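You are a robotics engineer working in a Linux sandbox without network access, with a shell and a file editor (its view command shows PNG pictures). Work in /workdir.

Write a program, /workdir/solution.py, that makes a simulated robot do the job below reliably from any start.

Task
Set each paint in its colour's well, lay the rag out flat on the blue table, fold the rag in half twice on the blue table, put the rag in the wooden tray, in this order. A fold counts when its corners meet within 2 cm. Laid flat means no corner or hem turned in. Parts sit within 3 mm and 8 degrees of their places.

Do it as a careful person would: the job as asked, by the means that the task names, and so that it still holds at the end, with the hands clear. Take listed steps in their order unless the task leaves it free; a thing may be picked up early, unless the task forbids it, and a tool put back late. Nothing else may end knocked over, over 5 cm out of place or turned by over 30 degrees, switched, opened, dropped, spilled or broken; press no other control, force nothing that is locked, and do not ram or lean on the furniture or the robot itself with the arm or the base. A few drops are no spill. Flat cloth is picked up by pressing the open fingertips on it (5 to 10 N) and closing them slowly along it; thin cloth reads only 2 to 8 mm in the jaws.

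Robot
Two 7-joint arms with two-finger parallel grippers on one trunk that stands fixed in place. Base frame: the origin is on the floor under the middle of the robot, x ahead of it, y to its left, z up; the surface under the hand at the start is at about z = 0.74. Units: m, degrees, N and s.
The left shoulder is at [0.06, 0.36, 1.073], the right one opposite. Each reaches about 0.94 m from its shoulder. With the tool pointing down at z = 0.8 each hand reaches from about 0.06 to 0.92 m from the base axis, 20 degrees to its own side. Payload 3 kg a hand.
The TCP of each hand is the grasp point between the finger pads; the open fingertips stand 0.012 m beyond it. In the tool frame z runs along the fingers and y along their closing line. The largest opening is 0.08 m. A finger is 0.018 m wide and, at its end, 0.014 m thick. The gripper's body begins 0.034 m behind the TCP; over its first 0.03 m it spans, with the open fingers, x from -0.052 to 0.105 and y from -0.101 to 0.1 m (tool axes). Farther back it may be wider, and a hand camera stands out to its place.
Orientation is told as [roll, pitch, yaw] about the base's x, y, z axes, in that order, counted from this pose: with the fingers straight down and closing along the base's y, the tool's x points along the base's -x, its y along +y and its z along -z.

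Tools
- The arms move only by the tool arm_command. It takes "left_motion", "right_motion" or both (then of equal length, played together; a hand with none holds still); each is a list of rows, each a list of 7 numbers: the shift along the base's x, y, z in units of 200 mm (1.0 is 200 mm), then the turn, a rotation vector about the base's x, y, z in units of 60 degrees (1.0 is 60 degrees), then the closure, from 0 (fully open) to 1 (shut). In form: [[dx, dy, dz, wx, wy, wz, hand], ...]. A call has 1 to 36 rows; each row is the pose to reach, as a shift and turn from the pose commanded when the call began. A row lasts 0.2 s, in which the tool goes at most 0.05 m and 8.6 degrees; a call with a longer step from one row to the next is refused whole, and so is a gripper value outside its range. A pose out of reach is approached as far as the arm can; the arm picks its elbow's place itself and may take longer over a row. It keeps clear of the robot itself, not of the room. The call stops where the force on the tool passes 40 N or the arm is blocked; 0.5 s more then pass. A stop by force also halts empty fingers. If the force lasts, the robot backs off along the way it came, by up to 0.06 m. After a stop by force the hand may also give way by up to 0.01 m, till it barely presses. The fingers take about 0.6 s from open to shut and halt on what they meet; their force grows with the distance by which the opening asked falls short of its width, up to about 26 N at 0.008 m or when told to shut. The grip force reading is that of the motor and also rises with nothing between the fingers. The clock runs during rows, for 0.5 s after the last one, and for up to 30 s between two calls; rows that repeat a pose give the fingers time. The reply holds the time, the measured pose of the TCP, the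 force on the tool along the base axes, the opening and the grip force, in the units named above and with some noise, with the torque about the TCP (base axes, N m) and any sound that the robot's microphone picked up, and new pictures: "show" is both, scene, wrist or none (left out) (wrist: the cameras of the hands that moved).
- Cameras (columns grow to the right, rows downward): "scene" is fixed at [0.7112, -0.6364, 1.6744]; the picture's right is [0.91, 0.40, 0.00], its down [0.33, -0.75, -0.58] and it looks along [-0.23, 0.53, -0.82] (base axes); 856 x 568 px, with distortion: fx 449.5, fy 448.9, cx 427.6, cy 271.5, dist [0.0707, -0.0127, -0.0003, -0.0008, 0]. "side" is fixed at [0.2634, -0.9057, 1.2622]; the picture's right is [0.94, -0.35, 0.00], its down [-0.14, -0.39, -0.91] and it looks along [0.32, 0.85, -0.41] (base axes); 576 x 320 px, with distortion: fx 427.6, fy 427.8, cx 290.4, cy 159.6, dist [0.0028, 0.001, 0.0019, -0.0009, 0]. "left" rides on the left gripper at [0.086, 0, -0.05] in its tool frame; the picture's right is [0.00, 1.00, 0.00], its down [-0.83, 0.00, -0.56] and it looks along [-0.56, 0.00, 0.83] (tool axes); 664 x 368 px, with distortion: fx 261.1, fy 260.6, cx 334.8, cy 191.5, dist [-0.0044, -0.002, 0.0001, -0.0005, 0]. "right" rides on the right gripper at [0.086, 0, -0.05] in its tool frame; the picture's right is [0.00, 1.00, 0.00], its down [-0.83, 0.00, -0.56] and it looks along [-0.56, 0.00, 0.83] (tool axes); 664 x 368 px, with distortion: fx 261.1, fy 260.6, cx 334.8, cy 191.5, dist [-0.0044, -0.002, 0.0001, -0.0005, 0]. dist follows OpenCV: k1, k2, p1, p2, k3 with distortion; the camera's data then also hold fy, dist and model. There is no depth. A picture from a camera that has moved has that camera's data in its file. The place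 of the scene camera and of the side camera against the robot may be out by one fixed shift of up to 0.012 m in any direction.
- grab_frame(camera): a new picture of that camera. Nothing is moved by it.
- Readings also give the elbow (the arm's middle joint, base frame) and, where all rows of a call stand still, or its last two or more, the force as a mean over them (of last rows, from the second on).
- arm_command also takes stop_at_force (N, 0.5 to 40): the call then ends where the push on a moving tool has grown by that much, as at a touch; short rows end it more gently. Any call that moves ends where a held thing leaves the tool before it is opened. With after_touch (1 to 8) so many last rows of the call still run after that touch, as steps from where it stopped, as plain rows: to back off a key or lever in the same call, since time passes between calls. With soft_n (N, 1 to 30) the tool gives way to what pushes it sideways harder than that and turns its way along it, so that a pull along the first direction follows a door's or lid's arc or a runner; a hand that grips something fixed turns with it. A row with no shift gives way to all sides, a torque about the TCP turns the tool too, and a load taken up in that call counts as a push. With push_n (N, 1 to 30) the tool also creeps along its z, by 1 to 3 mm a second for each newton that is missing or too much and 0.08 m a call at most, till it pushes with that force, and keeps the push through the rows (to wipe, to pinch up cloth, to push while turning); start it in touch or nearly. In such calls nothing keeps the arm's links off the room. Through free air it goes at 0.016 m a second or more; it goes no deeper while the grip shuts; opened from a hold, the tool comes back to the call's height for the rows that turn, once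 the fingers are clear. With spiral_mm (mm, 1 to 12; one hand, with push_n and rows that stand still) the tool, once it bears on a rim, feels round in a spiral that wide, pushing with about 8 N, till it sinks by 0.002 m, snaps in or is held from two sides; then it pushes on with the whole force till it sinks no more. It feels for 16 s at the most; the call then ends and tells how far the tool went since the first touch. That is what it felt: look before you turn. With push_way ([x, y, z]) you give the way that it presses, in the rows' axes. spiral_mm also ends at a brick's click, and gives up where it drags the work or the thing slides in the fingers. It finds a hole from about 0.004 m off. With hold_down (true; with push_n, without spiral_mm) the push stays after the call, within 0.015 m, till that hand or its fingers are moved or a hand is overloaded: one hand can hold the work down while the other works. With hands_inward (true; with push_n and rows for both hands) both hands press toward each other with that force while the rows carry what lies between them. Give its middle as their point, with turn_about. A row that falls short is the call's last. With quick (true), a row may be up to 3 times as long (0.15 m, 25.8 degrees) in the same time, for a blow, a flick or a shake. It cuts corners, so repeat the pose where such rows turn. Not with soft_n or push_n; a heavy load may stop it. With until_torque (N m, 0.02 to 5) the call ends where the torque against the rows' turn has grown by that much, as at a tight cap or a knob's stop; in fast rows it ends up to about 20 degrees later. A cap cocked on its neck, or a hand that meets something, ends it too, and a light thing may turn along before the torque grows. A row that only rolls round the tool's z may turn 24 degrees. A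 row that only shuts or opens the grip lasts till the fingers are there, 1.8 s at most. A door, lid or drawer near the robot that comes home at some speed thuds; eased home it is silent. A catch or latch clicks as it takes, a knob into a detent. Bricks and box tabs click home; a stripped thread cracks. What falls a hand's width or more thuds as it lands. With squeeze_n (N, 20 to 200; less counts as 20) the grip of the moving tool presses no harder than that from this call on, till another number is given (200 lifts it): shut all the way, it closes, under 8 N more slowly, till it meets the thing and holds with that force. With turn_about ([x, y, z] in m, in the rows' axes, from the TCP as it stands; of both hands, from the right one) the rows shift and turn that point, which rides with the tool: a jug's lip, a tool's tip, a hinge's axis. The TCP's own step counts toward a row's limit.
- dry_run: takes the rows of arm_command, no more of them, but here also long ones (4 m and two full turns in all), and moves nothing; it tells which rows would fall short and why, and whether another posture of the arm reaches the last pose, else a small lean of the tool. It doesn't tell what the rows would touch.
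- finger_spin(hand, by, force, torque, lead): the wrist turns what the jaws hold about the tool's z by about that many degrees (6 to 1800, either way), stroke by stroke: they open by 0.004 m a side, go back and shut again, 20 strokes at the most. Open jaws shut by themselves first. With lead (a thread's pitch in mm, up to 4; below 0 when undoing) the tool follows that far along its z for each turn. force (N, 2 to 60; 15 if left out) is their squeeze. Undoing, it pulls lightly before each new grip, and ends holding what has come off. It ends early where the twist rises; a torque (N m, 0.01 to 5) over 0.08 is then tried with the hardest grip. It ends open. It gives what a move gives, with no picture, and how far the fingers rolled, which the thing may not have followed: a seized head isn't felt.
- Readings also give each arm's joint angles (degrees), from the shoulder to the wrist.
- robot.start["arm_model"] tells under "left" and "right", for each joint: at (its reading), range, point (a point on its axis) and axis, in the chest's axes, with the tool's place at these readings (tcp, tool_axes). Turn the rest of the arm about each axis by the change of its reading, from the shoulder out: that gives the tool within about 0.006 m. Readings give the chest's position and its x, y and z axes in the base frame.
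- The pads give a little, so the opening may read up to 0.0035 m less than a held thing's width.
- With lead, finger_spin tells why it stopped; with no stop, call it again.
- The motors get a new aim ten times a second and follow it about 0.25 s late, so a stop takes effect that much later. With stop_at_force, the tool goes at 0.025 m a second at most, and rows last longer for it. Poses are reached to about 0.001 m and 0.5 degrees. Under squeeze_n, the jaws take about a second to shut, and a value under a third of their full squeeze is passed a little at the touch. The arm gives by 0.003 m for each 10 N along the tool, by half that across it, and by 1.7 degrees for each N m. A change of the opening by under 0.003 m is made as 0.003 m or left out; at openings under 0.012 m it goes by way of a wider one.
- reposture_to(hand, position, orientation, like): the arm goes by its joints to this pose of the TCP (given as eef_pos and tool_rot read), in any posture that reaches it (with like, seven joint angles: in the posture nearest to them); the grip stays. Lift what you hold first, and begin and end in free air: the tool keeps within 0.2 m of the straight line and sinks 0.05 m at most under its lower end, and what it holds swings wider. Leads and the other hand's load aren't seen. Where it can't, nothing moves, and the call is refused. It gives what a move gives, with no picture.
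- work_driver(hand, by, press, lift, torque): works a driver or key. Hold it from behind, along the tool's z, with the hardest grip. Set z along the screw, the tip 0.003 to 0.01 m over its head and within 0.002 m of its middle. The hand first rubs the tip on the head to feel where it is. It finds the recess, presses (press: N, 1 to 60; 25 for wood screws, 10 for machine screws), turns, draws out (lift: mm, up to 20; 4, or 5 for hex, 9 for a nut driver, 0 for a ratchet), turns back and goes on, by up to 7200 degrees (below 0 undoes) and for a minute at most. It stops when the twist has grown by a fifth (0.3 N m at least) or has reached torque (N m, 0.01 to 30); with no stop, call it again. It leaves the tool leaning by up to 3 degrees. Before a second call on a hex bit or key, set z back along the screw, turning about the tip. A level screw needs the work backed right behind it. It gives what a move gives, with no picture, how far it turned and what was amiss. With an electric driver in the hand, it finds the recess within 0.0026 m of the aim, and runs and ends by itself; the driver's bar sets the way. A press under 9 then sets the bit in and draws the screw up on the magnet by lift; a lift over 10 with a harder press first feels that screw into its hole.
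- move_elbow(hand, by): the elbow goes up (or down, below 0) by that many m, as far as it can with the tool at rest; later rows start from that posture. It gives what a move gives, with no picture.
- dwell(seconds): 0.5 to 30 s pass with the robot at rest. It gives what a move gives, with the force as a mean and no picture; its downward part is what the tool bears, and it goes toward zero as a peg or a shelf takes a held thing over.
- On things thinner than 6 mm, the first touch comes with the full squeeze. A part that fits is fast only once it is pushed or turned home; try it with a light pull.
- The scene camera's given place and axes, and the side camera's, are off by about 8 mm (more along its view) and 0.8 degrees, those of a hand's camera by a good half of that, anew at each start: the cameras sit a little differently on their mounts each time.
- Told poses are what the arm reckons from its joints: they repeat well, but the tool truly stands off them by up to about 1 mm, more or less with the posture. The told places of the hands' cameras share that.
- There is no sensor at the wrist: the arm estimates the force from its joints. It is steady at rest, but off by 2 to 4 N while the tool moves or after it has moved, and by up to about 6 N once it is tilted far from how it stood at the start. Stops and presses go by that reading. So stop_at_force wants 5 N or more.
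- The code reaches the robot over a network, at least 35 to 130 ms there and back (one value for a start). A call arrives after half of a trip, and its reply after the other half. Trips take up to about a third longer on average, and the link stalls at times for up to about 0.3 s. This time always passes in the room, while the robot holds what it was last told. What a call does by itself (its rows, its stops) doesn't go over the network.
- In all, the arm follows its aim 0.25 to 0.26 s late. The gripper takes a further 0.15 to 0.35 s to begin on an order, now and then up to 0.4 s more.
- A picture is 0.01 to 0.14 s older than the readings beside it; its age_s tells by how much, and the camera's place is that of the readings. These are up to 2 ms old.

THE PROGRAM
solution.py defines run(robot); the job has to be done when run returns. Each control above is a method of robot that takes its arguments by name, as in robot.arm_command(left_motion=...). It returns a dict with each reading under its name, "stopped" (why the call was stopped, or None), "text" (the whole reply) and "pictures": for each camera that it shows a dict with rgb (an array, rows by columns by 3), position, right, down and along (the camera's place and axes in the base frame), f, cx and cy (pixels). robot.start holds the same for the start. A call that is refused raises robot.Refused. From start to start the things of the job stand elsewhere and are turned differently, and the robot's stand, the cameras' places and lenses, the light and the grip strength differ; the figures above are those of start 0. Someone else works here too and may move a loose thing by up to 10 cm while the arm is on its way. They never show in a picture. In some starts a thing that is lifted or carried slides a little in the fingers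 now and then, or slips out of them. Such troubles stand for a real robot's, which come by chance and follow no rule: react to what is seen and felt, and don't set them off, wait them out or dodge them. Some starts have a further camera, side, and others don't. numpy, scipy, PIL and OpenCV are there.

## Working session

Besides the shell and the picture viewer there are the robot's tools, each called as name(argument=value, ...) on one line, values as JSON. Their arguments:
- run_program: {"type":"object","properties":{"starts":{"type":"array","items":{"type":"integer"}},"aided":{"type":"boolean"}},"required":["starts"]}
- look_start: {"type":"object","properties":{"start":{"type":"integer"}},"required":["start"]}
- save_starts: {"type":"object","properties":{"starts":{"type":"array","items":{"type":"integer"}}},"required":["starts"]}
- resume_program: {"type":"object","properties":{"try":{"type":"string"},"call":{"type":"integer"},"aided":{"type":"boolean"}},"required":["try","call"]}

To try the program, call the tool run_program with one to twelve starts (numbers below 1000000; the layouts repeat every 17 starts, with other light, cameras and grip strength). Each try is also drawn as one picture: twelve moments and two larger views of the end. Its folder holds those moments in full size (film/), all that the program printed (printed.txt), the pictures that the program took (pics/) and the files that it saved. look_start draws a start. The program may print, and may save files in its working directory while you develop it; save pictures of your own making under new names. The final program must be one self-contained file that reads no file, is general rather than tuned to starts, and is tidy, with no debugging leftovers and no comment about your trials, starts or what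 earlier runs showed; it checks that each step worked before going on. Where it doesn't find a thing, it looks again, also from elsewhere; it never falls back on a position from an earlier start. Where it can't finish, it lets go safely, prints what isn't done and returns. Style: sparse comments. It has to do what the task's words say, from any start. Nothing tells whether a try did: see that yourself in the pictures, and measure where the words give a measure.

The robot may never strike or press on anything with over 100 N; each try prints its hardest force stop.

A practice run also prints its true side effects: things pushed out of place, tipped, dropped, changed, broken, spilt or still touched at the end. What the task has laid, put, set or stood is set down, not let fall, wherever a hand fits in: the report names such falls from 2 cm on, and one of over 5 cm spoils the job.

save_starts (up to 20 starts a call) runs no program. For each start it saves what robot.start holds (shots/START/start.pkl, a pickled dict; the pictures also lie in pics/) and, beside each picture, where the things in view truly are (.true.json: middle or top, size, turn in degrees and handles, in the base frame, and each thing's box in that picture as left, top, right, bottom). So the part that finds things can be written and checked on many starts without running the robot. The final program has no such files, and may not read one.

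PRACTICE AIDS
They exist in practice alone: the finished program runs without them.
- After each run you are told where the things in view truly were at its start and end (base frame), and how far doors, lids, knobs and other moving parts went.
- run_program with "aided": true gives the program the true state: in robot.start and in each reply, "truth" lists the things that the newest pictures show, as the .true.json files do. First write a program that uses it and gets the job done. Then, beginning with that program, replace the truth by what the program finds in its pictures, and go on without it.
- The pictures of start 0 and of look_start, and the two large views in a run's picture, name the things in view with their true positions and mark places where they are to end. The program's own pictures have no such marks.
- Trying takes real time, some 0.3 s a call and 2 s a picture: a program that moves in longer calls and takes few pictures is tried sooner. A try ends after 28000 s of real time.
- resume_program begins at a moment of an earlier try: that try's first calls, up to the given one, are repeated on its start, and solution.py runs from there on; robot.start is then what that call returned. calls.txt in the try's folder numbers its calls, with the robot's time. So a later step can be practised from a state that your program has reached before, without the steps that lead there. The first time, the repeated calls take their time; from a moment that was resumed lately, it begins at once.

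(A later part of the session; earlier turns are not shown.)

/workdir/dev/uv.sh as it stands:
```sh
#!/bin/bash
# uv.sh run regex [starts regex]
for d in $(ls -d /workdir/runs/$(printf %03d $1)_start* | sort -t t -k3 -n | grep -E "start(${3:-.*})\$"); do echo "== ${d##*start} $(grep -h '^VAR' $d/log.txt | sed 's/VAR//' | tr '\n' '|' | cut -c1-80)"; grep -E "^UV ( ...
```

run_program(starts=[6,23,40,57,74,91,108,125,142,159,176,193], aided=true)

```text
start 6: the program ran to its end; ended at 171 s after 128 calls; force stops 0; side effects: cloth tray was pushed out of place; picture: runs/042_start6/film.png
truly, at the start (base frame, m): enamel palette middle [0.499, 0.372, 0.745], turned 59.0 degrees; paint pan middle [0.314, 0.455, 0.751], turned -86.0 degrees; paint pan middle [0.321, 0.362, 0.751], turned -81.0 degrees; paint pan middle [0.307, 0.547, 0.751], turned -91.0 degrees; paint pan middle [0.31, 0.501, 0.751], turned -81.0 degrees; paint pan middle [0.317, 0.408, 0.751], turned -91.0 degrees; rag middle [0.467, 0.144, 0.75], its own corners [[0.326, 0.244, 0.741], [0.329, 0.07, 0.744], [0.614, 0.023, 0.741], [0.604, 0.235, 0.741]], 59% lying open; blue table top [0.595, 0.14, 0.74], turned 90.0 degrees; cloth tray top [0.512, -0.154, 0.745], turned -74.0 degrees; wooden tray middle [0.512, -0.154, 0.755], turned -74.0 degrees; grey paint tray middle [0.314, 0.455, 0.745], turned -86.0 degrees
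truly, at the end (base frame, m): enamel palette middle [0.499, 0.372, 0.745], turned 59.0 degrees; paint pan middle [0.314, 0.455, 0.751], turned -86.0 degrees; paint pan middle [0.321, 0.362, 0.751], turned -81.0 degrees; paint pan middle [0.307, 0.547, 0.751], turned -91.0 degrees; paint pan middle [0.31, 0.501, 0.751], turned -81.0 degrees; paint pan middle [0.317, 0.408, 0.751], turned -91.0 degrees; rag middle [0.596, 0.003, 0.745], its own corners [[0.676, 0.077, 0.743], [0.68, 0.07, 0.744], [0.675, 0.081, 0.751], [0.658, 0.072, 0.747]], 27% lying open; blue table top [0.595, 0.14, 0.74], turned 90.0 degrees; cloth tray top [0.499, -0.418, 0.745], turned -90.0 degrees; wooden tray middle [0.499, -0.418, 0.755], turned -90.0 degrees

start 23: the program ran to its end; ended at 182 s after 128 calls; force stops 0; side effects: cloth tray was pushed out of place; picture: runs/042_start23/film.png
truly, at the start (base frame, m): enamel palette middle [0.499, 0.372, 0.745], turned 59.0 degrees; paint pan middle [0.314, 0.455, 0.751], turned -86.0 degrees; paint pan middle [0.32, 0.362, 0.751], turned -81.0 degrees; paint pan middle [0.307, 0.548, 0.751], turned -91.0 degrees; paint pan middle [0.31, 0.501, 0.751], turned -81.0 degrees; paint pan middle [0.317, 0.409, 0.751], turned -91.0 degrees; rag middle [0.467, 0.144, 0.75], its own corners [[0.325, 0.244, 0.741], [0.329, 0.07, 0.744], [0.614, 0.023, 0.741], [0.604, 0.236, 0.741]], 59% lying open; blue table top [0.595, 0.14, 0.74], turned 90.0 degrees; cloth tray top [0.512, -0.154, 0.745], turned -74.0 degrees; wooden tray middle [0.512, -0.154, 0.755], turned -74.0 degrees; grey paint tray middle [0.314, 0.455, 0.745], turned -86.0 degrees
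truly, at the end (base frame, m): enamel palette middle [0.499, 0.372, 0.745], turned 59.0 degrees; paint pan middle [0.314, 0.455, 0.751], turned -86.0 degrees; paint pan middle [0.32, 0.362, 0.751], turned -81.0 degrees; paint pan middle [0.307, 0.548, 0.751], turned -91.0 degrees; paint pan middle [0.31, 0.501, 0.751], turned -81.0 degrees; paint pan middle [0.317, 0.409, 0.751], turned -91.0 degrees; rag middle [0.583, -0.004, 0.745], its own corners [[0.68, 0.045, 0.741], [0.659, 0.074, 0.741], [0.665, 0.076, 0.742], [0.656, 0.058, 0.742]], 29% lying open; blue table top [0.595, 0.14, 0.74], turned 90.0 degrees; cloth tray top [0.501, -0.419, 0.745], turned -90.0 degrees; wooden tray middle [0.501, -0.419, 0.755], turned -90.0 degrees

start 40: the program ran to its end; ended at 178 s after 128 calls; force stops 0; side effects: cloth tray was pushed out of place; picture: runs/042_start40/film.png
truly, at the start (base frame, m): enamel palette middle [0.499, 0.372, 0.745], turned 59.0 degrees; paint pan middle [0.314, 0.455, 0.751], turned -86.0 degrees; paint pan middle [0.32, 0.362, 0.751], turned -81.0 degrees; paint pan middle [0.307, 0.548, 0.751], turned -91.0 degrees; paint pan middle [0.31, 0.501, 0.751], turned -81.0 degrees; paint pan middle [0.317, 0.409, 0.751], turned -91.0 degrees; rag middle [0.467, 0.144, 0.75], its own corners [[0.325, 0.244, 0.741], [0.329, 0.07, 0.744], [0.614, 0.023, 0.741], [0.604, 0.236, 0.741]], 59% lying open; blue table top [0.595, 0.14, 0.74], turned 90.0 degrees; cloth tray top [0.512, -0.154, 0.745], turned -74.0 degrees; wooden tray middle [0.512, -0.154, 0.755], turned -74.0 degrees; grey paint tray middle [0.314, 0.455, 0.745], turned -86.0 degrees
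truly, at the end (base frame, m): enamel palette middle [0.499, 0.372, 0.745], turned 59.0 degrees; paint pan middle [0.314, 0.455, 0.751], turned -86.0 degrees; paint pan middle [0.32, 0.362, 0.751], turned -81.0 degrees; paint pan middle [0.307, 0.548, 0.751], turned -91.0 degrees; paint pan middle [0.31, 0.501, 0.751], turned -81.0 degrees; paint pan middle [0.317, 0.409, 0.751], turned -91.0 degrees; rag middle [0.584, -0.004, 0.745], its own corners [[0.687, 0.045, 0.741], [0.66, 0.072, 0.741], [0.661, 0.076, 0.742], [0.653, 0.063, 0.741]], 29% lying open; blue table top [0.595, 0.14, 0.74], turned 90.0 degrees; cloth tray top [0.501, -0.418, 0.745], turned -90.0 degrees; wooden tray middle [0.501, -0.418, 0.755], turned -90.0 degrees

start 57: the program ran to its end; ended at 187 s after 141 calls; force stops 0; side effects: cloth tray was pushed out of place; picture: runs/042_start57/film.png
truly, at the start (base frame, m): enamel palette middle [0.499, 0.372, 0.745], turned 59.0 degrees; paint pan middle [0.314, 0.455, 0.751], turned -86.0 degrees; paint pan middle [0.321, 0.362, 0.751], turned -81.0 degrees; paint pan middle [0.307, 0.547, 0.751], turned -91.0 degrees; paint pan middle [0.31, 0.501, 0.751], turned -81.0 degrees; paint pan middle [0.317, 0.408, 0.751], turned -91.0 degrees; rag middle [0.467, 0.144, 0.75], its own corners [[0.326, 0.244, 0.741], [0.329, 0.07, 0.744], [0.614, 0.023, 0.741], [0.604, 0.235, 0.741]], 59% lying open; blue table top [0.595, 0.14, 0.74], turned 90.0 degrees; cloth tray top [0.512, -0.154, 0.745], turned -74.0 degrees; wooden tray middle [0.512, -0.154, 0.755], turned -74.0 degrees; grey paint tray middle [0.314, 0.455, 0.745], turned -86.0 degrees
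truly, at the end (base frame, m): enamel palette middle [0.499, 0.372, 0.745], turned 59.0 degrees; paint pan middle [0.314, 0.455, 0.751], turned -86.0 degrees; paint pan middle [0.321, 0.362, 0.751], turned -81.0 degrees; paint pan middle [0.307, 0.547, 0.751], turned -91.0 degrees; paint pan middle [0.31, 0.501, 0.751], turned -81.0 degrees; paint pan middle [0.317, 0.408, 0.751], turned -91.0 degrees; rag middle [0.562, -0.008, 0.745], its own corners [[0.649, 0.055, 0.741], [0.652, 0.06, 0.742], [0.655, 0.067, 0.741], [0.614, 0.06, 0.741]], 29% lying open; blue table top [0.595, 0.14, 0.74], turned 90.0 degrees; cloth tray top [0.5, -0.418, 0.745], turned -90.0 degrees; wooden tray middle [0.5, -0.418, 0.755], turned -90.0 degrees

start 74: the program ran to its end; ended at 202 s after 143 calls; force stops 0; side effects: cloth tray was pushed out of place; picture: runs/042_start74/film.png
truly, at the start (base frame, m): enamel palette middle [0.499, 0.372, 0.745], turned 59.0 degrees; paint pan middle [0.314, 0.455, 0.751], turned -86.0 degrees; paint pan middle [0.321, 0.362, 0.751], turned -81.0 degrees; paint pan middle [0.307, 0.547, 0.751], turned -91.0 degrees; paint pan middle [0.31, 0.501, 0.751], turned -81.0 degrees; paint pan middle [0.317, 0.408, 0.751], turned -91.0 degrees; rag middle [0.467, 0.144, 0.75], its own corners [[0.326, 0.244, 0.741], [0.329, 0.07, 0.744], [0.614, 0.023, 0.741], [0.604, 0.235, 0.741]], 59% lying open; blue table top [0.595, 0.14, 0.74], turned 90.0 degrees; cloth tray top [0.512, -0.154, 0.745], turned -74.0 degrees; wooden tray middle [0.512, -0.154, 0.755], turned -74.0 degrees; grey paint tray middle [0.314, 0.455, 0.745], turned -86.0 degrees
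truly, at the end (base frame, m): enamel palette middle [0.499, 0.372, 0.745], turned 59.0 degrees; paint pan middle [0.314, 0.455, 0.751], turned -86.0 degrees; paint pan middle [0.321, 0.362, 0.751], turned -81.0 degrees; paint pan middle [0.307, 0.547, 0.751], turned -91.0 degrees; paint pan middle [0.31, 0.501, 0.751], turned -81.0 degrees; paint pan middle [0.317, 0.408, 0.751], turned -91.0 degrees; rag middle [0.591, -0.008, 0.746], its own corners [[0.69, -0.017, 0.741], [0.708, 0.009, 0.741], [0.665, 0.091, 0.741], [0.616, 0.102, 0.75]], 36% lying open; blue table top [0.595, 0.14, 0.74], turned 90.0 degrees; cloth tray top [0.499, -0.419, 0.745], turned -90.0 degrees; wooden tray middle [0.499, -0.419, 0.755], turned -90.0 degrees

start 91: the program ran to its end; ended at 204 s after 143 calls; force stops 0; side effects: cloth tray was pushed out of place; picture: runs/042_start91/film.png
truly, at the start (base frame, m): enamel palette middle [0.499, 0.372, 0.745], turned 59.0 degrees; paint pan middle [0.314, 0.455, 0.751], turned -86.0 degrees; paint pan middle [0.32, 0.362, 0.751], turned -81.0 degrees; paint pan middle [0.307, 0.548, 0.751], turned -91.0 degrees; paint pan middle [0.31, 0.501, 0.751], turned -81.0 degrees; paint pan middle [0.317, 0.409, 0.751], turned -91.0 degrees; rag middle [0.467, 0.144, 0.75], its own corners [[0.325, 0.244, 0.741], [0.329, 0.07, 0.744], [0.614, 0.023, 0.741], [0.604, 0.236, 0.741]], 59% lying open; blue table top [0.595, 0.14, 0.74], turned 90.0 degrees; cloth tray top [0.512, -0.154, 0.745], turned -74.0 degrees; wooden tray middle [0.512, -0.154, 0.755], turned -74.0 degrees; grey paint tray middle [0.314, 0.455, 0.745], turned -86.0 degrees
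truly, at the end (base frame, m): enamel palette middle [0.499, 0.372, 0.745], turned 59.0 degrees; paint pan middle [0.314, 0.455, 0.751], turned -86.0 degrees; paint pan middle [0.32, 0.362, 0.751], turned -81.0 degrees; paint pan middle [0.307, 0.548, 0.751], turned -91.0 degrees; paint pan middle [0.31, 0.501, 0.751], turned -81.0 degrees; paint pan middle [0.317, 0.409, 0.751], turned -91.0 degrees; rag middle [0.585, 0.004, 0.745], its own corners [[0.666, 0.079, 0.741], [0.674, 0.071, 0.742], [0.659, 0.09, 0.741], [0.619, 0.09, 0.741]], 30% lying open; blue table top [0.595, 0.14, 0.74], turned 90.0 degrees; cloth tray top [0.5, -0.418, 0.745], turned -90.0 degrees; wooden tray middle [0.5, -0.418, 0.755], turned -90.0 degrees

start 108: the program ran to its end; ended at 205 s after 143 calls; force stops 0; side effects: cloth tray was pushed out of place; picture: runs/042_start108/film.png
truly, at the start (base frame, m): enamel palette middle [0.499, 0.372, 0.745], turned 59.0 degrees; paint pan middle [0.314, 0.455, 0.751], turned -86.0 degrees; paint pan middle [0.32, 0.362, 0.751], turned -81.0 degrees; paint pan middle [0.307, 0.548, 0.751], turned -91.0 degrees; paint pan middle [0.31, 0.501, 0.751], turned -81.0 degrees; paint pan middle [0.317, 0.409, 0.751], turned -91.0 degrees; rag middle [0.467, 0.144, 0.75], its own corners [[0.325, 0.244, 0.741], [0.329, 0.07, 0.744], [0.614, 0.023, 0.741], [0.604, 0.236, 0.741]], 59% lying open; blue table top [0.595, 0.14, 0.74], turned 90.0 degrees; cloth tray top [0.512, -0.154, 0.745], turned -74.0 degrees; wooden tray middle [0.512, -0.154, 0.755], turned -74.0 degrees; grey paint tray middle [0.314, 0.455, 0.745], turned -86.0 degrees
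truly, at the end (base frame, m): enamel palette middle [0.499, 0.372, 0.745], turned 59.0 degrees; paint pan middle [0.314, 0.455, 0.751], turned -86.0 degrees; paint pan middle [0.32, 0.362, 0.751], turned -81.0 degrees; paint pan middle [0.307, 0.548, 0.751], turned -91.0 degrees; paint pan middle [0.31, 0.501, 0.751], turned -81.0 degrees; paint pan middle [0.317, 0.409, 0.751], turned -91.0 degrees; rag middle [0.583, 0.0, 0.745], its own corners [[0.685, 0.06, 0.741], [0.653, 0.07, 0.741], [0.656, 0.074, 0.741], [0.636, 0.071, 0.742]], 29% lying open; blue table top [0.595, 0.14, 0.74], turned 90.0 degrees; cloth tray top [0.5, -0.419, 0.745], turned -90.0 degrees; wooden tray middle [0.5, -0.419, 0.755], turned -90.0 degrees

start 125: the program ran to its end; ended at 216 s after 156 calls; force stops 0; side effects: cloth tray was pushed out of place; picture: runs/042_start125/film.png
truly, at the start (base frame, m): enamel palette middle [0.499, 0.372, 0.745], turned 59.0 degrees; paint pan middle [0.314, 0.455, 0.751], turned -86.0 degrees; paint pan middle [0.32, 0.362, 0.751], turned -81.0 degrees; paint pan middle [0.307, 0.548, 0.751], turned -91.0 degrees; paint pan middle [0.31, 0.501, 0.751], turned -81.0 degrees; paint pan middle [0.317, 0.409, 0.751], turned -91.0 degrees; rag middle [0.467, 0.144, 0.75], its own corners [[0.325, 0.244, 0.741], [0.329, 0.07, 0.744], [0.614, 0.023, 0.741], [0.604, 0.236, 0.741]], 59% lying open; blue table top [0.595, 0.14, 0.74], turned 90.0 degrees; cloth tray top [0.512, -0.154, 0.745], turned -74.0 degrees; wooden tray middle [0.512, -0.154, 0.755], turned -74.0 degrees; grey paint tray middle [0.314, 0.455, 0.745], turned -86.0 degrees
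truly, at the end (base frame, m): enamel palette middle [0.499, 0.372, 0.745], turned 59.0 degrees; paint pan middle [0.314, 0.455, 0.751], turned -86.0 degrees; paint pan middle [0.32, 0.362, 0.751], turned -81.0 degrees; paint pan middle [0.307, 0.548, 0.751], turned -91.0 degrees; paint pan middle [0.31, 0.501, 0.751], turned -81.0 degrees; paint pan middle [0.317, 0.409, 0.751], turned -91.0 degrees; rag middle [0.568, 0.003, 0.744], its own corners [[0.671, 0.042, 0.741], [0.641, 0.077, 0.741], [0.659, 0.082, 0.741], [0.621, 0.088, 0.741]], 31% lying open; blue table top [0.595, 0.14, 0.74], turned 90.0 degrees; cloth tray top [0.5, -0.418, 0.745], turned -90.0 degrees; wooden tray middle [0.5, -0.418, 0.755], turned -90.0 degrees

start 142: the program ran to its end; ended at 180 s after 128 calls; force stops 0; side effects: cloth tray was pushed out of place; picture: runs/042_start142/film.png
truly, at the start (base frame, m): enamel palette middle [0.499, 0.372, 0.745], turned 59.0 degrees; paint pan middle [0.314, 0.455, 0.751], turned -86.0 degrees; paint pan middle [0.32, 0.362, 0.751], turned -81.0 degrees; paint pan middle [0.307, 0.548, 0.751], turned -91.0 degrees; paint pan middle [0.31, 0.501, 0.751], turned -81.0 degrees; paint pan middle [0.317, 0.409, 0.751], turned -91.0 degrees; rag middle [0.467, 0.144, 0.75], its own corners [[0.325, 0.244, 0.741], [0.329, 0.07, 0.744], [0.614, 0.023, 0.741], [0.604, 0.236, 0.741]], 59% lying open; blue table top [0.595, 0.14, 0.74], turned 90.0 degrees; cloth tray top [0.512, -0.154, 0.745], turned -74.0 degrees; wooden tray middle [0.512, -0.154, 0.755], turned -74.0 degrees; grey paint tray middle [0.314, 0.455, 0.745], turned -86.0 degrees
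truly, at the end (base frame, m): enamel palette middle [0.499, 0.372, 0.745], turned 59.0 degrees; paint pan middle [0.314, 0.455, 0.751], turned -86.0 degrees; paint pan middle [0.32, 0.362, 0.751], turned -81.0 degrees; paint pan middle [0.307, 0.548, 0.751], turned -91.0 degrees; paint pan middle [0.31, 0.501, 0.751], turned -81.0 degrees; paint pan middle [0.317, 0.409, 0.751], turned -91.0 degrees; rag middle [0.594, -0.006, 0.745], its own corners [[0.698, 0.046, 0.741], [0.667, 0.072, 0.741], [0.665, 0.081, 0.741], [0.651, 0.072, 0.742]], 28% lying open; blue table top [0.595, 0.14, 0.74], turned 90.0 degrees; cloth tray top [0.5, -0.418, 0.745], turned -90.0 degrees; wooden tray middle [0.5, -0.418, 0.755], turned -90.0 degrees

start 159: the program ran to its end; ended at 182 s after 128 calls; force stops 0; side effects: cloth tray was pushed out of place; picture: runs/042_start159/film.png
truly, at the start (base frame, m): enamel palette middle [0.499, 0.372, 0.745], turned 59.0 degrees; paint pan middle [0.314, 0.455, 0.751], turned -86.0 degrees; paint pan middle [0.32, 0.362, 0.751], turned -81.0 degrees; paint pan middle [0.307, 0.548, 0.751], turned -91.0 degrees; paint pan middle [0.31, 0.501, 0.751], turned -81.0 degrees; paint pan middle [0.317, 0.409, 0.751], turned -91.0 degrees; rag middle [0.467, 0.144, 0.75], its own corners [[0.325, 0.244, 0.741], [0.329, 0.07, 0.744], [0.614, 0.023, 0.741], [0.604, 0.236, 0.741]], 59% lying open; blue table top [0.595, 0.14, 0.74], turned 90.0 degrees; cloth tray top [0.512, -0.154, 0.745], turned -74.0 degrees; wooden tray middle [0.512, -0.154, 0.755], turned -74.0 degrees; grey paint tray middle [0.314, 0.455, 0.745], turned -86.0 degrees
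truly, at the end (base frame, m): enamel palette middle [0.499, 0.372, 0.745], turned 59.0 degrees; paint pan middle [0.314, 0.455, 0.751], turned -86.0 degrees; paint pan middle [0.32, 0.362, 0.751], turned -81.0 degrees; paint pan middle [0.307, 0.548, 0.751], turned -91.0 degrees; paint pan middle [0.31, 0.501, 0.751], turned -81.0 degrees; paint pan middle [0.317, 0.409, 0.751], turned -91.0 degrees; rag middle [0.588, -0.008, 0.745], its own corners [[0.693, 0.038, 0.741], [0.66, 0.076, 0.741], [0.663, 0.074, 0.744], [0.641, 0.072, 0.741]], 30% lying open; blue table top [0.595, 0.14, 0.74], turned 90.0 degrees; cloth tray top [0.5, -0.418, 0.745], turned -90.0 degrees; wooden tray middle [0.5, -0.418, 0.755], turned -90.0 degrees

start 176: the program ran to its end; ended at 177 s after 128 calls; force stops 1, the hardest at 40 N; side effects: cloth tray was pushed out of place; picture: runs/042_start176/film.png
truly, at the start (base frame, m): enamel palette middle [0.499, 0.372, 0.745], turned 59.0 degrees; paint pan middle [0.314, 0.455, 0.751], turned -86.0 degrees; paint pan middle [0.321, 0.362, 0.751], turned -81.0 degrees; paint pan middle [0.307, 0.547, 0.751], turned -91.0 degrees; paint pan middle [0.31, 0.501, 0.751], turned -81.0 degrees; paint pan middle [0.317, 0.408, 0.751], turned -91.0 degrees; rag middle [0.467, 0.144, 0.75], its own corners [[0.326, 0.244, 0.741], [0.329, 0.07, 0.744], [0.614, 0.023, 0.741], [0.604, 0.235, 0.741]], 59% lying open; blue table top [0.595, 0.14, 0.74], turned 90.0 degrees; cloth tray top [0.512, -0.154, 0.745], turned -74.0 degrees; wooden tray middle [0.512, -0.154, 0.755], turned -74.0 degrees; grey paint tray middle [0.314, 0.455, 0.745], turned -86.0 degrees
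truly, at the end (base frame, m): enamel palette middle [0.499, 0.372, 0.745], turned 59.0 degrees; paint pan middle [0.314, 0.455, 0.751], turned -86.0 degrees; paint pan middle [0.321, 0.362, 0.751], turned -81.0 degrees; paint pan middle [0.307, 0.547, 0.751], turned -91.0 degrees; paint pan middle [0.31, 0.501, 0.751], turned -81.0 degrees; paint pan middle [0.317, 0.408, 0.751], turned -91.0 degrees; rag middle [0.605, -0.01, 0.744], its own corners [[0.684, 0.064, 0.741], [0.685, 0.053, 0.742], [0.679, 0.08, 0.741], [0.669, 0.068, 0.744]], 29% lying open; blue table top [0.595, 0.14, 0.74], turned 90.0 degrees; cloth tray top [0.501, -0.417, 0.745], turned -90.0 degrees; wooden tray middle [0.501, -0.417, 0.755], turned -90.0 degrees

start 193: the program ran to its end; ended at 199 s after 141 calls; force stops 0; side effects: cloth tray was pushed out of place; picture: runs/042_start193/film.png
truly, at the start (base frame, m): enamel palette middle [0.499, 0.372, 0.745], turned 59.0 degrees; paint pan middle [0.314, 0.455, 0.751], turned -86.0 degrees; paint pan middle [0.32, 0.362, 0.751], turned -81.0 degrees; paint pan middle [0.307, 0.548, 0.751], turned -91.0 degrees; paint pan middle [0.31, 0.501, 0.751], turned -81.0 degrees; paint pan middle [0.317, 0.409, 0.751], turned -91.0 degrees; rag middle [0.467, 0.144, 0.75], its own corners [[0.325, 0.244, 0.741], [0.329, 0.07, 0.744], [0.614, 0.023, 0.741], [0.604, 0.236, 0.741]], 59% lying open; blue table top [0.595, 0.14, 0.74], turned 90.0 degrees; cloth tray top [0.512, -0.154, 0.745], turned -74.0 degrees; wooden tray middle [0.512, -0.154, 0.755], turned -74.0 degrees; grey paint tray middle [0.314, 0.455, 0.745], turned -86.0 degrees
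truly, at the end (base frame, m): enamel palette middle [0.499, 0.372, 0.745], turned 59.0 degrees; paint pan middle [0.314, 0.455, 0.751], turned -86.0 degrees; paint pan middle [0.32, 0.362, 0.751], turned -81.0 degrees; paint pan middle [0.307, 0.548, 0.751], turned -91.0 degrees; paint pan middle [0.31, 0.501, 0.751], turned -81.0 degrees; paint pan middle [0.317, 0.409, 0.751], turned -91.0 degrees; rag middle [0.572, -0.01, 0.745], its own corners [[0.662, 0.058, 0.741], [0.664, 0.054, 0.742], [0.663, 0.055, 0.743], [0.632, 0.061, 0.741]], 27% lying open; blue table top [0.595, 0.14, 0.74], turned 90.0 degrees; cloth tray top [0.5, -0.419, 0.745], turned -90.0 degrees; wooden tray middle [0.5, -0.419, 0.755], turned -90.0 degrees
```

```bash
cd /workdir; dev/uv.sh 42 'F1|F2shut|F2hang|F2|F2iron'
```

```text
== 6  0 [(0.06, 0.036, 0.004)]|
F1 u [70 77 76 69] v [165 -153 -155 156] z [6 1 2 5] max 319 top 16 gap 256 266
F2shut u [-144 144 146 -135] v [75 67 66 68] z [7 1 2 5] max 289 top 29 gap 045 026
F2hang u [135 146 151 141] v [79 71 62 70] z [24 23 29 37] max 23 top 189 gap 042 026
F2 u [75 79 82 57] v [77 71 70 72] z [5 5 11 7] max 25 top 31 gap 262 256
F2iron u [76 80 75 58] v [77 70 81 72] z [3 4 11 7] max 22 top 21 gap 0.0 0.0
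== 23  0 [(0.07, 0.04, 0.004)]|
F1 u [73 76 74 75] v [161 -157 -160 157] z [5 1 3 5] max 320 top 16 gap 265 265
F2shut u [-141 126 129 -125] v [69 78 78 77] z [7 1 3 1] max 269 top 36 gap 037 044
F2hang u [135 145 149 144] v [58 81 76 62] z [19 48 51 40] max 39 top 199 gap 037 035
F2 u [80 59 65 56] v [46 75 77 58] z [1 1 2 3] max 35 top 31 gap 257 255
F2iron u [80 59 65 56] v [45 74 76 58] z [1 1 2 2] max 35 top 22 gap 0.0 0.0
== 40  0 [(0.08, 0.036, 0.004)]|
F1 u [71 76 74 74] v [161 -156 -159 158] z [7 1 3 10] max 320 top 17 gap 265 265
F2shut u [-143 127 129 -125] v [53 71 70 66] z [6 1 3 10] max 272 top 37 gap 039 039
F2hang u [133 142 151 129] v [45 69 74 63] z [18 46 50 42] max 46 top 199 gap 039 036
F2 u [87 61 60 53] v [45 72 77 63] z [1 1 2 1] max 41 top 31 gap 257 257
F2iron u [87 60 61 53] v [45 72 76 63] z [1 1 2 1] max 40 top 31 gap 0.0 0.0
== 57  0 [(0.06, 0.036, 0.004), (0.072, 0.036, 0.004)]|
F1 u [73 76 77 75] v [162 -157 -159 158] z [5 1 2 5] max 321 top 16 gap 264 264
F2shut u [-143 145 145 -139] v [61 66 66 62] z [6 1 2 5] max 288 top 30 gap 034 034
F2shut u [-119 123 119 -111] v [49 57 64 58] z [6 1 1 2] max 242 top 45 gap 056 043
F2hang u [126 145 147 132] v [56 60 65 56] z [46 49 53 58] max 23 top 208 gap 0.004 0.004
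F2 u [50 53 57 14] v [55 62 69 60] z [1 2 1 1] max 43 top 45 gap 0.026 0.026
F2iron u [49 52 55 14] v [55 60 67 60] z [1 2 1 1] max 41 top 26 gap 0.0 0.0
== 74  1 [(0.06, 0.036, 0.004)]|
F1 u [52 75 74 93] v [168 -147 -166 147] z [8 1 2 1] max 334 top 16 gap 264 264
F2shut u [-156 129 150 -127] v [40 78 78 91] z [7 1 1 1] max 308 top 31 gap 114 037
F2hang u [108 122 137 135] v [-31 9 82 89] z [1 1 30 56] max 134 top 193 gap 022 035
F2 u [91 111 66 17] v [-17 12 96 102] z [1 1 1 9] max 140 top 40 gap 264 257
F2iron u [90 108 65 16] v [-17 9 91 102] z [1 1 1 10] max 140 top 40 gap 0.0 0.0
== 91  1 [(0.07, 0.04, 0.004)]|
F1 u [70 73 76 71] v [162 -155 -154 158] z [8 1 1 16] max 316 top 18 gap 265 265
F2shut u [-142 143 126 -121] v [70 68 85 85] z [8 1 1 15] max 285 top 35 gap 036 032
F2hang u [127 140 158 121] v [77 67 87 80] z [29 25 46 52] max 38 top 200 gap 036 032
F2 u [67 75 61 19] v [79 72 91 90] z [1 2 1 1] max 58 top 26 gap 257 262
F2iron u [66 74 59 19] v [79 71 90 90] z [1 2 1 1] max 58 top 23 gap 0.0 0.0
== 108  1 [(0.08, 0.036, 0.004)]|
F1 u [69 74 75 74] v [161 -156 -160 158] z [5 1 2 4] max 321 top 16 gap 265 265
F2shut u [-146 127 131 -126] v [65 75 75 85] z [7 1 3 1] max 277 top 38 gap 038 038
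F2hang u [130 149 154 118] v [56 73 75 70] z [13 46 47 46] max 45 top 202 gap 038 038
F2 u [85 55 58 36] v [59 72 76 71] z [1 1 1 2] max 50 top 28 gap 257 257
F2iron u [85 53 56 36] v [60 70 74 71] z [1 1 1 2] max 50 top 22 gap 0.0 0.0
== 125  1 [(0.06, 0.036, 0.004), (0.072, 0.036, 0.004)]|
F1 u [52 74 72 93] v [175 -141 -170 147] z [5 1 1 1] max 345 top 17 gap 265 265
F2shut u [-159 123 146 -125] v [49 86 87 91] z [5 1 2 1] max 307 top 27 gap 031 082
F2shut u [-140 110 132 -111] v [34 74 71 81] z [4 1 1 1] max 274 top 47 gap 051 047
F2hang u [139 147 154 143] v [38 73 74 77] z [27 62 43 61] max 51 top 209 gap 039 039
F2 u [71 41 60 21] v [43 78 83 88] z [1 1 1 1] max 67 top 27 gap 257 257
F2iron u [71 41 59 21] v [42 77 82 88] z [1 1 1 1] max 67 top 24 gap 0.0 0.0
== 142  2 [(0.06, 0.036, 0.004)]|
F1 u [73 75 75 71] v [163 -156 -158 152] z [1 1 3 15] max 321 top 16 gap 255 255
F2shut u [-152 128 127 -112] v [63 80 83 72] z [1 1 1 16] max 280 top 32 gap 041 112
F2hang u [138 137 138 109] v [44 59 64 47] z [4 38 44 44] max 49 top 197 gap 037 116
F2 u [99 68 67 51] v [46 72 80 72] z [1 1 1 2] max 54 top 35 gap 255 265
F2iron u [98 67 65 51] v [46 72 81 72] z [1 1 1 2] max 53 top 26 gap 0.0 0.0
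== 159  2 [(0.07, 0.04, 0.004)]|
F1 u [71 76 74 74] v [161 -155 -158 156] z [8 1 3 10] max 319 top 16 gap 255 265
F2shut u [-145 123 126 -125] v [64 77 73 73] z [7 1 2 10] max 270 top 38 gap 037 032
F2hang u [125 145 157 131] v [43 74 67 70] z [11 46 46 45] max 53 top 200 gap 035 0.003
F2 u [93 60 63 41] v [38 76 74 72] z [1 1 4 1] max 62 top 33 gap 255 0.026
F2iron u [93 60 63 41] v [38 76 74 72] z [1 1 4 1] max 62 top 24 gap 0.0 0.0
== 176  2 [(0.08, 0.036, 0.004)]|
F1 u [66 14 73 74] v [155 -146 -161 158] z [3 1 1 1] max 318 top 19 gap 265 255
F2shut u [-147 143 142 -149] v [58 57 83 65] z [4 1 1 1] max 291 top 29 gap 023 113
F2hang u [131 135 147 131] v [62 45 68 61] z [14 17 24 19] max 26 top 189 gap 023 108
F2 u [84 85 83 69] v [64 53 78 68] z [1 2 1 4] max 25 top 26 gap 262 0.026
F2iron u [84 85 79 69] v [64 53 80 68] z [1 2 1 4] max 27 top 24 gap 0.0 0.0
== 193  2 [(0.06, 0.036, 0.004), (0.072, 0.036, 0.004)]|
F1 u [72 76 74 74] v [161 -158 -160 158] z [4 1 2 4] max 321 top 16 gap 264 255
F2shut u [-145 144 145 -141] v [65 65 63 63] z [4 1 2 5] max 289 top 27 gap 046 029
F2shut u [-125 128 128 -121] v [65 47 43 64] z [4 1 2 5] max 254 top 48 gap 055 039
F2hang u [136 140 147 137] v [59 50 49 55] z [38 40 43 48] max 15 top 209 gap 049 036
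F2 u [62 65 65 32] v [58 54 54 61] z [1 2 4 1] max 33 top 38 gap 259 256
F2iron u [62 64 63 32] v [58 54 55 61] z [1 2 3 1] max 32 top 25 gap 0.0 0.0
```

```bash
cd /workdir
dev/uv.sh 42 'S1|S2|F1down|F1gath|F1shut' '74|125|176|193'; grep -B6 -A4 'STOP.*40\|force on' runs/042_start176/log.txt | cut -c1-150 | head -30; python - <<'E'
import cv2,numpy as np
rows=[]
for s in (74,125,193):
    d=f'runs/042_start{s}/'
    rows.append(np.hstack([cv2.resize(cv2.imread(d+f'v_{n}_{h}.png')[200:320,215:455],None,fx=1.4,fy=1.4,interpolation=cv2.INTER_CUBIC) for h in 'lr' for n in('F1gath','F1shut')]))
cv2.imwrite('dev/a.png',np.vstack(rows))
E
```

```text
== 74  1 [(0.06, 0.036, 0.004)]|
S1 u [-154 -149 166 154] v [170 -140 -155 152] z [1 5 1 1] max 456 top 11 gap 0.0 0.0
S2 u [-138 -148 164 168] v [174 -140 -142 166] z [1 4 1 1] max 439 top 10 gap 0.0 0.0
F1down u [-153 -156 156 153] v [156 -158 -153 156] z [1 4 1 1] max 440 top 10 gap 581 581
F1gath u [-133 -141 139 145] v [162 -157 -157 157] z [1 4 1 1] max 424 top 20 gap 222 224
F1shut u [-125 -143 139 148] v [166 -153 -157 154] z [1 4 1 1] max 422 top 22 gap 024 024
== 125  1 [(0.06, 0.036, 0.004), (0.072, 0.036, 0.004)]|
S1 u [-150 -150 164 149] v [172 -139 -159 154] z [1 5 1 2] max 456 top 17 gap 0.0 0.0
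S2 u [-155 -162 156 137] v [169 -150 -165 141] z [1 5 1 1] max 456 top 11 gap 0.0 0.0
F1down u [-146 -158 158 146] v [173 -146 -167 139] z [1 5 1 1] max 455 top 11 gap 577 577
F1gath u [-128 -142 143 133] v [175 -145 -169 142] z [1 5 1 1] max 437 top 18 gap 234 234
F1shut u [-124 -144 142 135] v [177 -143 -169 143] z [1 5 1 1] max 435 top 20 gap 023 023
== 176  2 [(0.08, 0.036, 0.004)]|
S1 u [-150 -151 162 156] v [173 -138 -160 156] z [1 5 1 1] max 456 top 15 gap 0.0 0.0
S2 u [-141 -155 157 175] v [172 -142 -153 165] z [1 4 1 1] max 450 top 8 gap 0.0 0.0
F1down u [-157 -156 156 158] v [155 -161 -156 163] z [1 4 1 1] max 450 top 8 gap 575 575
F1gath u [-139 -141 142 144] v [160 -161 -160 161] z [1 4 1 1] max 429 top 16 gap 223 225
F1shut u [-141 -105 140 137] v [155 -164 -161 160] z [1 2 1 1] max 422 top 26 gap 025 025
== 193  2 [(0.06, 0.036, 0.004), (0.072, 0.036, 0.004)]|
S1 u [-152 -151 162 154] v [169 -141 -160 157] z [1 5 1 1] max 454 top 15 gap 0.0 0.0
S2 u [-142 -154 159 174] v [171 -143 -152 166] z [1 4 2 1] max 450 top 8 gap 0.0 0.0
F1down u [-158 -157 157 158] v [155 -160 -156 162] z [1 4 2 1] max 450 top 8 gap 581 578
F1gath u [-139 -142 140 143] v [159 -161 -160 162] z [1 4 1 1] max 430 top 17 gap 222 212
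F1shut u [-139 -143 140 138] v [159 -161 -159 162] z [1 4 1 1] max 427 top 20 gap 023 025
    TEXT right hand out of reach, approached as far as the arm can: row 1
#13 t=22.2 (2s) 4 
    l [0.587, 0.2217, 0.7753] [-0.1, -0.1, -87.3] F=[0.9, -1.0, 1.4] gap=0.0439 gf=0.0 q=[14, 30, 0, 127, 0, 23, -73]
    r [0.5955, 0.0336, 0.7748] [0.1, 0.1, 92.6] F=[0.8, -0.6, 0.8] gap=0.0437 gf=0.1 q=[32, 45, 5, 98, -6, 37, -53]
#14 t=24.1 (3s) 1 stop_at_force=6
    l [0.5866, 0.2223, 0.7542] [-0.2, -0.1, -87.3] F=[1.4, 1.3, 2.6] gap=0.0439 gf=0.0 q=[14, 34, 0, 126, 0, 21, -73]
    STOP stopped in row 1 (left hand): the force on the tool changed by as much as was asked; the commanded pose now lies on the row's line, as far al
#15 t=25.9 (5s) 1 stop_at_force=6
    r [0.5961, 0.0341, 0.7546] [0.1, 0.0, 92.6] F=[0.2, 0.6, 0.6] gap=0.0437 gf=0.1 q=[32, 47, 5, 97, -6, 36, -52]
    STOP stopped in row 1 (right hand): the force on the tool changed by as much as was asked; the commanded pose now lies on the row's line, as far a
#16 t=26.9 (4s) 2 push_n=7
    l [0.5867, 0.2223, 0.7539] [-0.2, -0.1, -87.3] F=[0.4, 1.3, 5.9] gap=0.0442 gf=0.4 q=[14, 34, 0, 126, 0, 21, -73]
    r [0.5959, 0.0344, 0.7542] [0.1, 0.0, 92.6] F=[0.6, 0.7, 6.7] gap=0.0437 gf=0.0 q=[32, 48, 5, 97, -6, 36, -52]
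#17 pic left
--
    TEXT right hand out of reach, approached as far as the arm can: row 1
#36 t=59.5 (1s) 4 
    l [0.4635, 0.1566, 0.7752] [-0.2, 0.1, -90.4] F=[0.4, -1.0, 0.8] gap=0.0 gf=0.1 q=[28, 22, -1, 145, 2, 14, -65]
    r [0.7426, -0.1459, 0.7748] [-0.1, 0.1, 89.9] F=[0.1, -1.1, 0.6] gap=0.0 gf=30.8 q=[18, 52, 0, 84, 0, 44, -73]
#37 t=61.3 (4s) 1 stop_at_force=6
    l [0.4637, 0.1564, 0.7543] [-0.2, 0.1, -89.9] F=[0.6, -0.3, 2.5] gap=0.0 gf=0.0 q=[28, 26, -1, 143, 2, 11, -65]
    STOP stopped in row 1 (left hand): the force on the tool changed by as much as was asked; the commanded pose now lies on the row's line, as far al
#38 t=63.2 (4s) 1 stop_at_force=6
    r [0.7434, -0.145, 0.7547] [-0.1, 0.1, 89.9] F=[-0.2, 0.5, 0.9] gap=0.0 gf=30.8 q=[18, 55, 0, 82, 0, 43, -72]
    STOP stopped in row 1 (right hand): the force on the tool changed by as much as was asked; the commanded pose now lies on the row's line, as far a
#39 t=64.2 (3s) 2 push_n=4
    l [0.4635, 0.1565, 0.7543] [-0.2, 0.1, -89.9] F=[0.4, 0.2, 2.9] gap=0.0 gf=0.1 q=[28, 26, -1, 143, 2, 11, -65]
    r [0.7429, -0.1447, 0.7543] [-0.2, 0.1, 89.9] F=[-0.6, -0.3, 4.3] gap=0.0 gf=30.2 q=[18, 55, 0, 82, 0, 43, -72]
#40 t=66.0 (4s) 6 push_n=4
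--
```

View /workdir/dev/a.png

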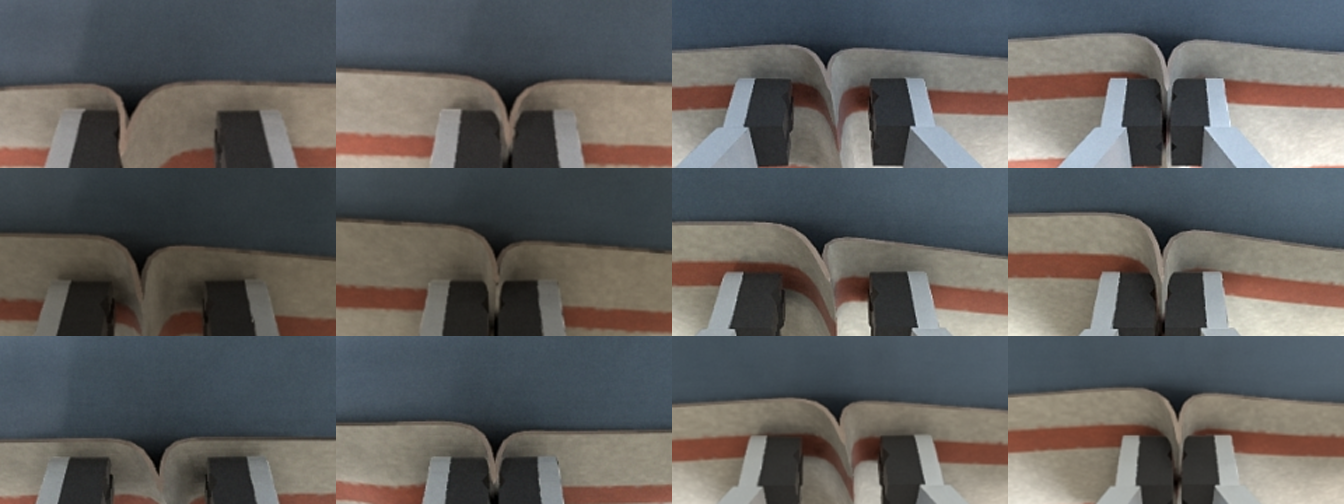

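```bash
cd /workdir && grep -n 'STOP' runs/042_start176/log.txt | grep -v 'as much as was asked' | cut -c1-220; n=$(grep -n 'STOP' runs/042_start176/log.txt | grep -v 'as much as was asked' | head -1 | cut -d: -f1); sed -n "$((n-14)),$((n+6))p" runs/042_start176/log.txt | cut -c1-140; grep -E 'UV S[12]' runs/042_start125/log.txt runs/042_start74/log.txt -h | sed 's/  */ /g' | cut -c1-130
```

```text
265:    STOP stopped in row 11 (right hand): the force on the tool passed its limit at 40 N (the readings are from after the stop) (hand on the other arm); the commanded pose is now the measured one
#107 pic right
#108 t=145.3 (7s) 8 
    l [0.6192, 0.0551, 0.9374] [-0.1, -13.5, -139.4] F=[12.8, 10.0, 7.1] gap=0.0023 gf=23.7 q=[-22, 42, 56, 101, -24, 61, -98]
    r [0.5593, 0.0035, 0.9293] [0.0, -12.4, 40.3] F=[-11.5, -8.9, -7.4] gap=0.0113 gf=24.6 q=[24, 18, 12, 122, -5, 29, -1]
#109 t=147.7 (8s) 9 
    l [0.7315, 0.0399, 0.9292] [14.9, -12.4, -92.8] F=[4.4, 19.2, 12.8] gap=0.0023 gf=23.5 q=[-6, 42, 37, 94, -29, 35, -50]
    r [0.7338, -0.0411, 0.9221] [-15.6, -11.9, 93.3] F=[-5.5, -19.9, -12.4] gap=0.0108 gf=22.9 q=[7, 38, 20, 95, -12, 31, -61]
#110 pic scene
UV F2hang u [131 135 147 131] v [62 45 68 61] z [14 17 24 19] p 17 18 q 5 26 d 19 16 max 26 open 0.1 top 189 gap 0.0023 0.0108
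#111 pic left
#112 pic right
#113 t=150.7 (9s) 18 
    l [0.6093, 0.0367, 0.863] [15.6, -13.4, -93.7] F=[-0.1, 2.1, 1.4] gap=0.0023 gf=23.0 q=[-6, 33, 33, 120, -38, 15, -36]
    r [0.6111, -0.043, 0.8559] [-15.3, -12.0, 92.9] F=[3.3, -1.5, -0.7] gap=0.0108 gf=23.5 q=[11, 30, 17, 121, -16, 12, -51]
    STOP stopped in row 11 (right hand): the force on the tool passed its limit at 40 N (the readings are from after the stop) (hand on the 
#114 pic scene
UV F2laid u [87 88 87 71] v [65 54 81 70] z [1 2 1 5] p 11 19 q 17 27 d 16 23 max 27 open 0.16 top 124 gap 0.0023 0.0108
#115 t=151.9 (4s) 1 
    l [0.6106, 0.0378, 0.8629] [15.7, -13.4, -93.7] F=[-0.1, 1.0, -0.2] gap=0.0262 gf=0.2 q=[-6, 33, 33, 120, -39, 15, -36]
    r [0.6113, -0.042, 0.8563] [-15.3, -12.0, 92.9] F=[3.0, -1.0, 0.3] gap=0.026 gf=0.1 q=[11, 30, 17, 121, -16, 12, -51]
#116 t=153.3 (1s) 3 
UV S1pull u [-151 -150 166 149] v [ 171 -139 -159 154] z [1 5 1 2] p 310 313 q 300 316 d 457 418 max 457 open 0.99 top 17 gap 0.0 
UV S1 u [-150 -150 164 149] v [ 172 -139 -159 154] z [1 5 1 2] p 311 313 q 299 314 d 456 418 max 456 open 0.99 top 17 gap 0.0 0.0
UV S2pull u [-155 -162 156 137] v [ 169 -151 -165 140] z [1 1 1 1] p 320 305 q 293 318 d 456 417 max 456 open 1.0 top 8 gap 0.0 0.
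UV S2 u [-155 -162 156 137] v [ 169 -150 -165 141] z [1 5 1 1] p 319 306 q 293 318 d 456 417 max 456 open 1.0 top 11 gap 0.0 0.0
UV S1pull u [-153 -149 168 154] v [ 170 -140 -155 152] z [1 5 1 1] p 310 307 q 307 317 d 456 420 max 456 open 0.99 top 11 gap 0.0 
UV S1 u [-154 -149 166 154] v [ 170 -140 -155 152] z [1 5 1 1] p 310 307 q 308 315 d 456 420 max 456 open 0.99 top 11 gap 0.0 0.0
UV S2pull u [-145 -161 158 163] v [ 167 -152 -147 161] z [1 1 1 1] p 319 308 q 308 319 d 436 450 max 450 open 0.98 top 7 gap 0.0 0
UV S2 u [-138 -148 164 168] v [ 174 -140 -142 166] z [1 4 1 1] p 314 308 q 306 312 d 437 439 max 439 open 0.98 top 10 gap 0.0 0.0
```

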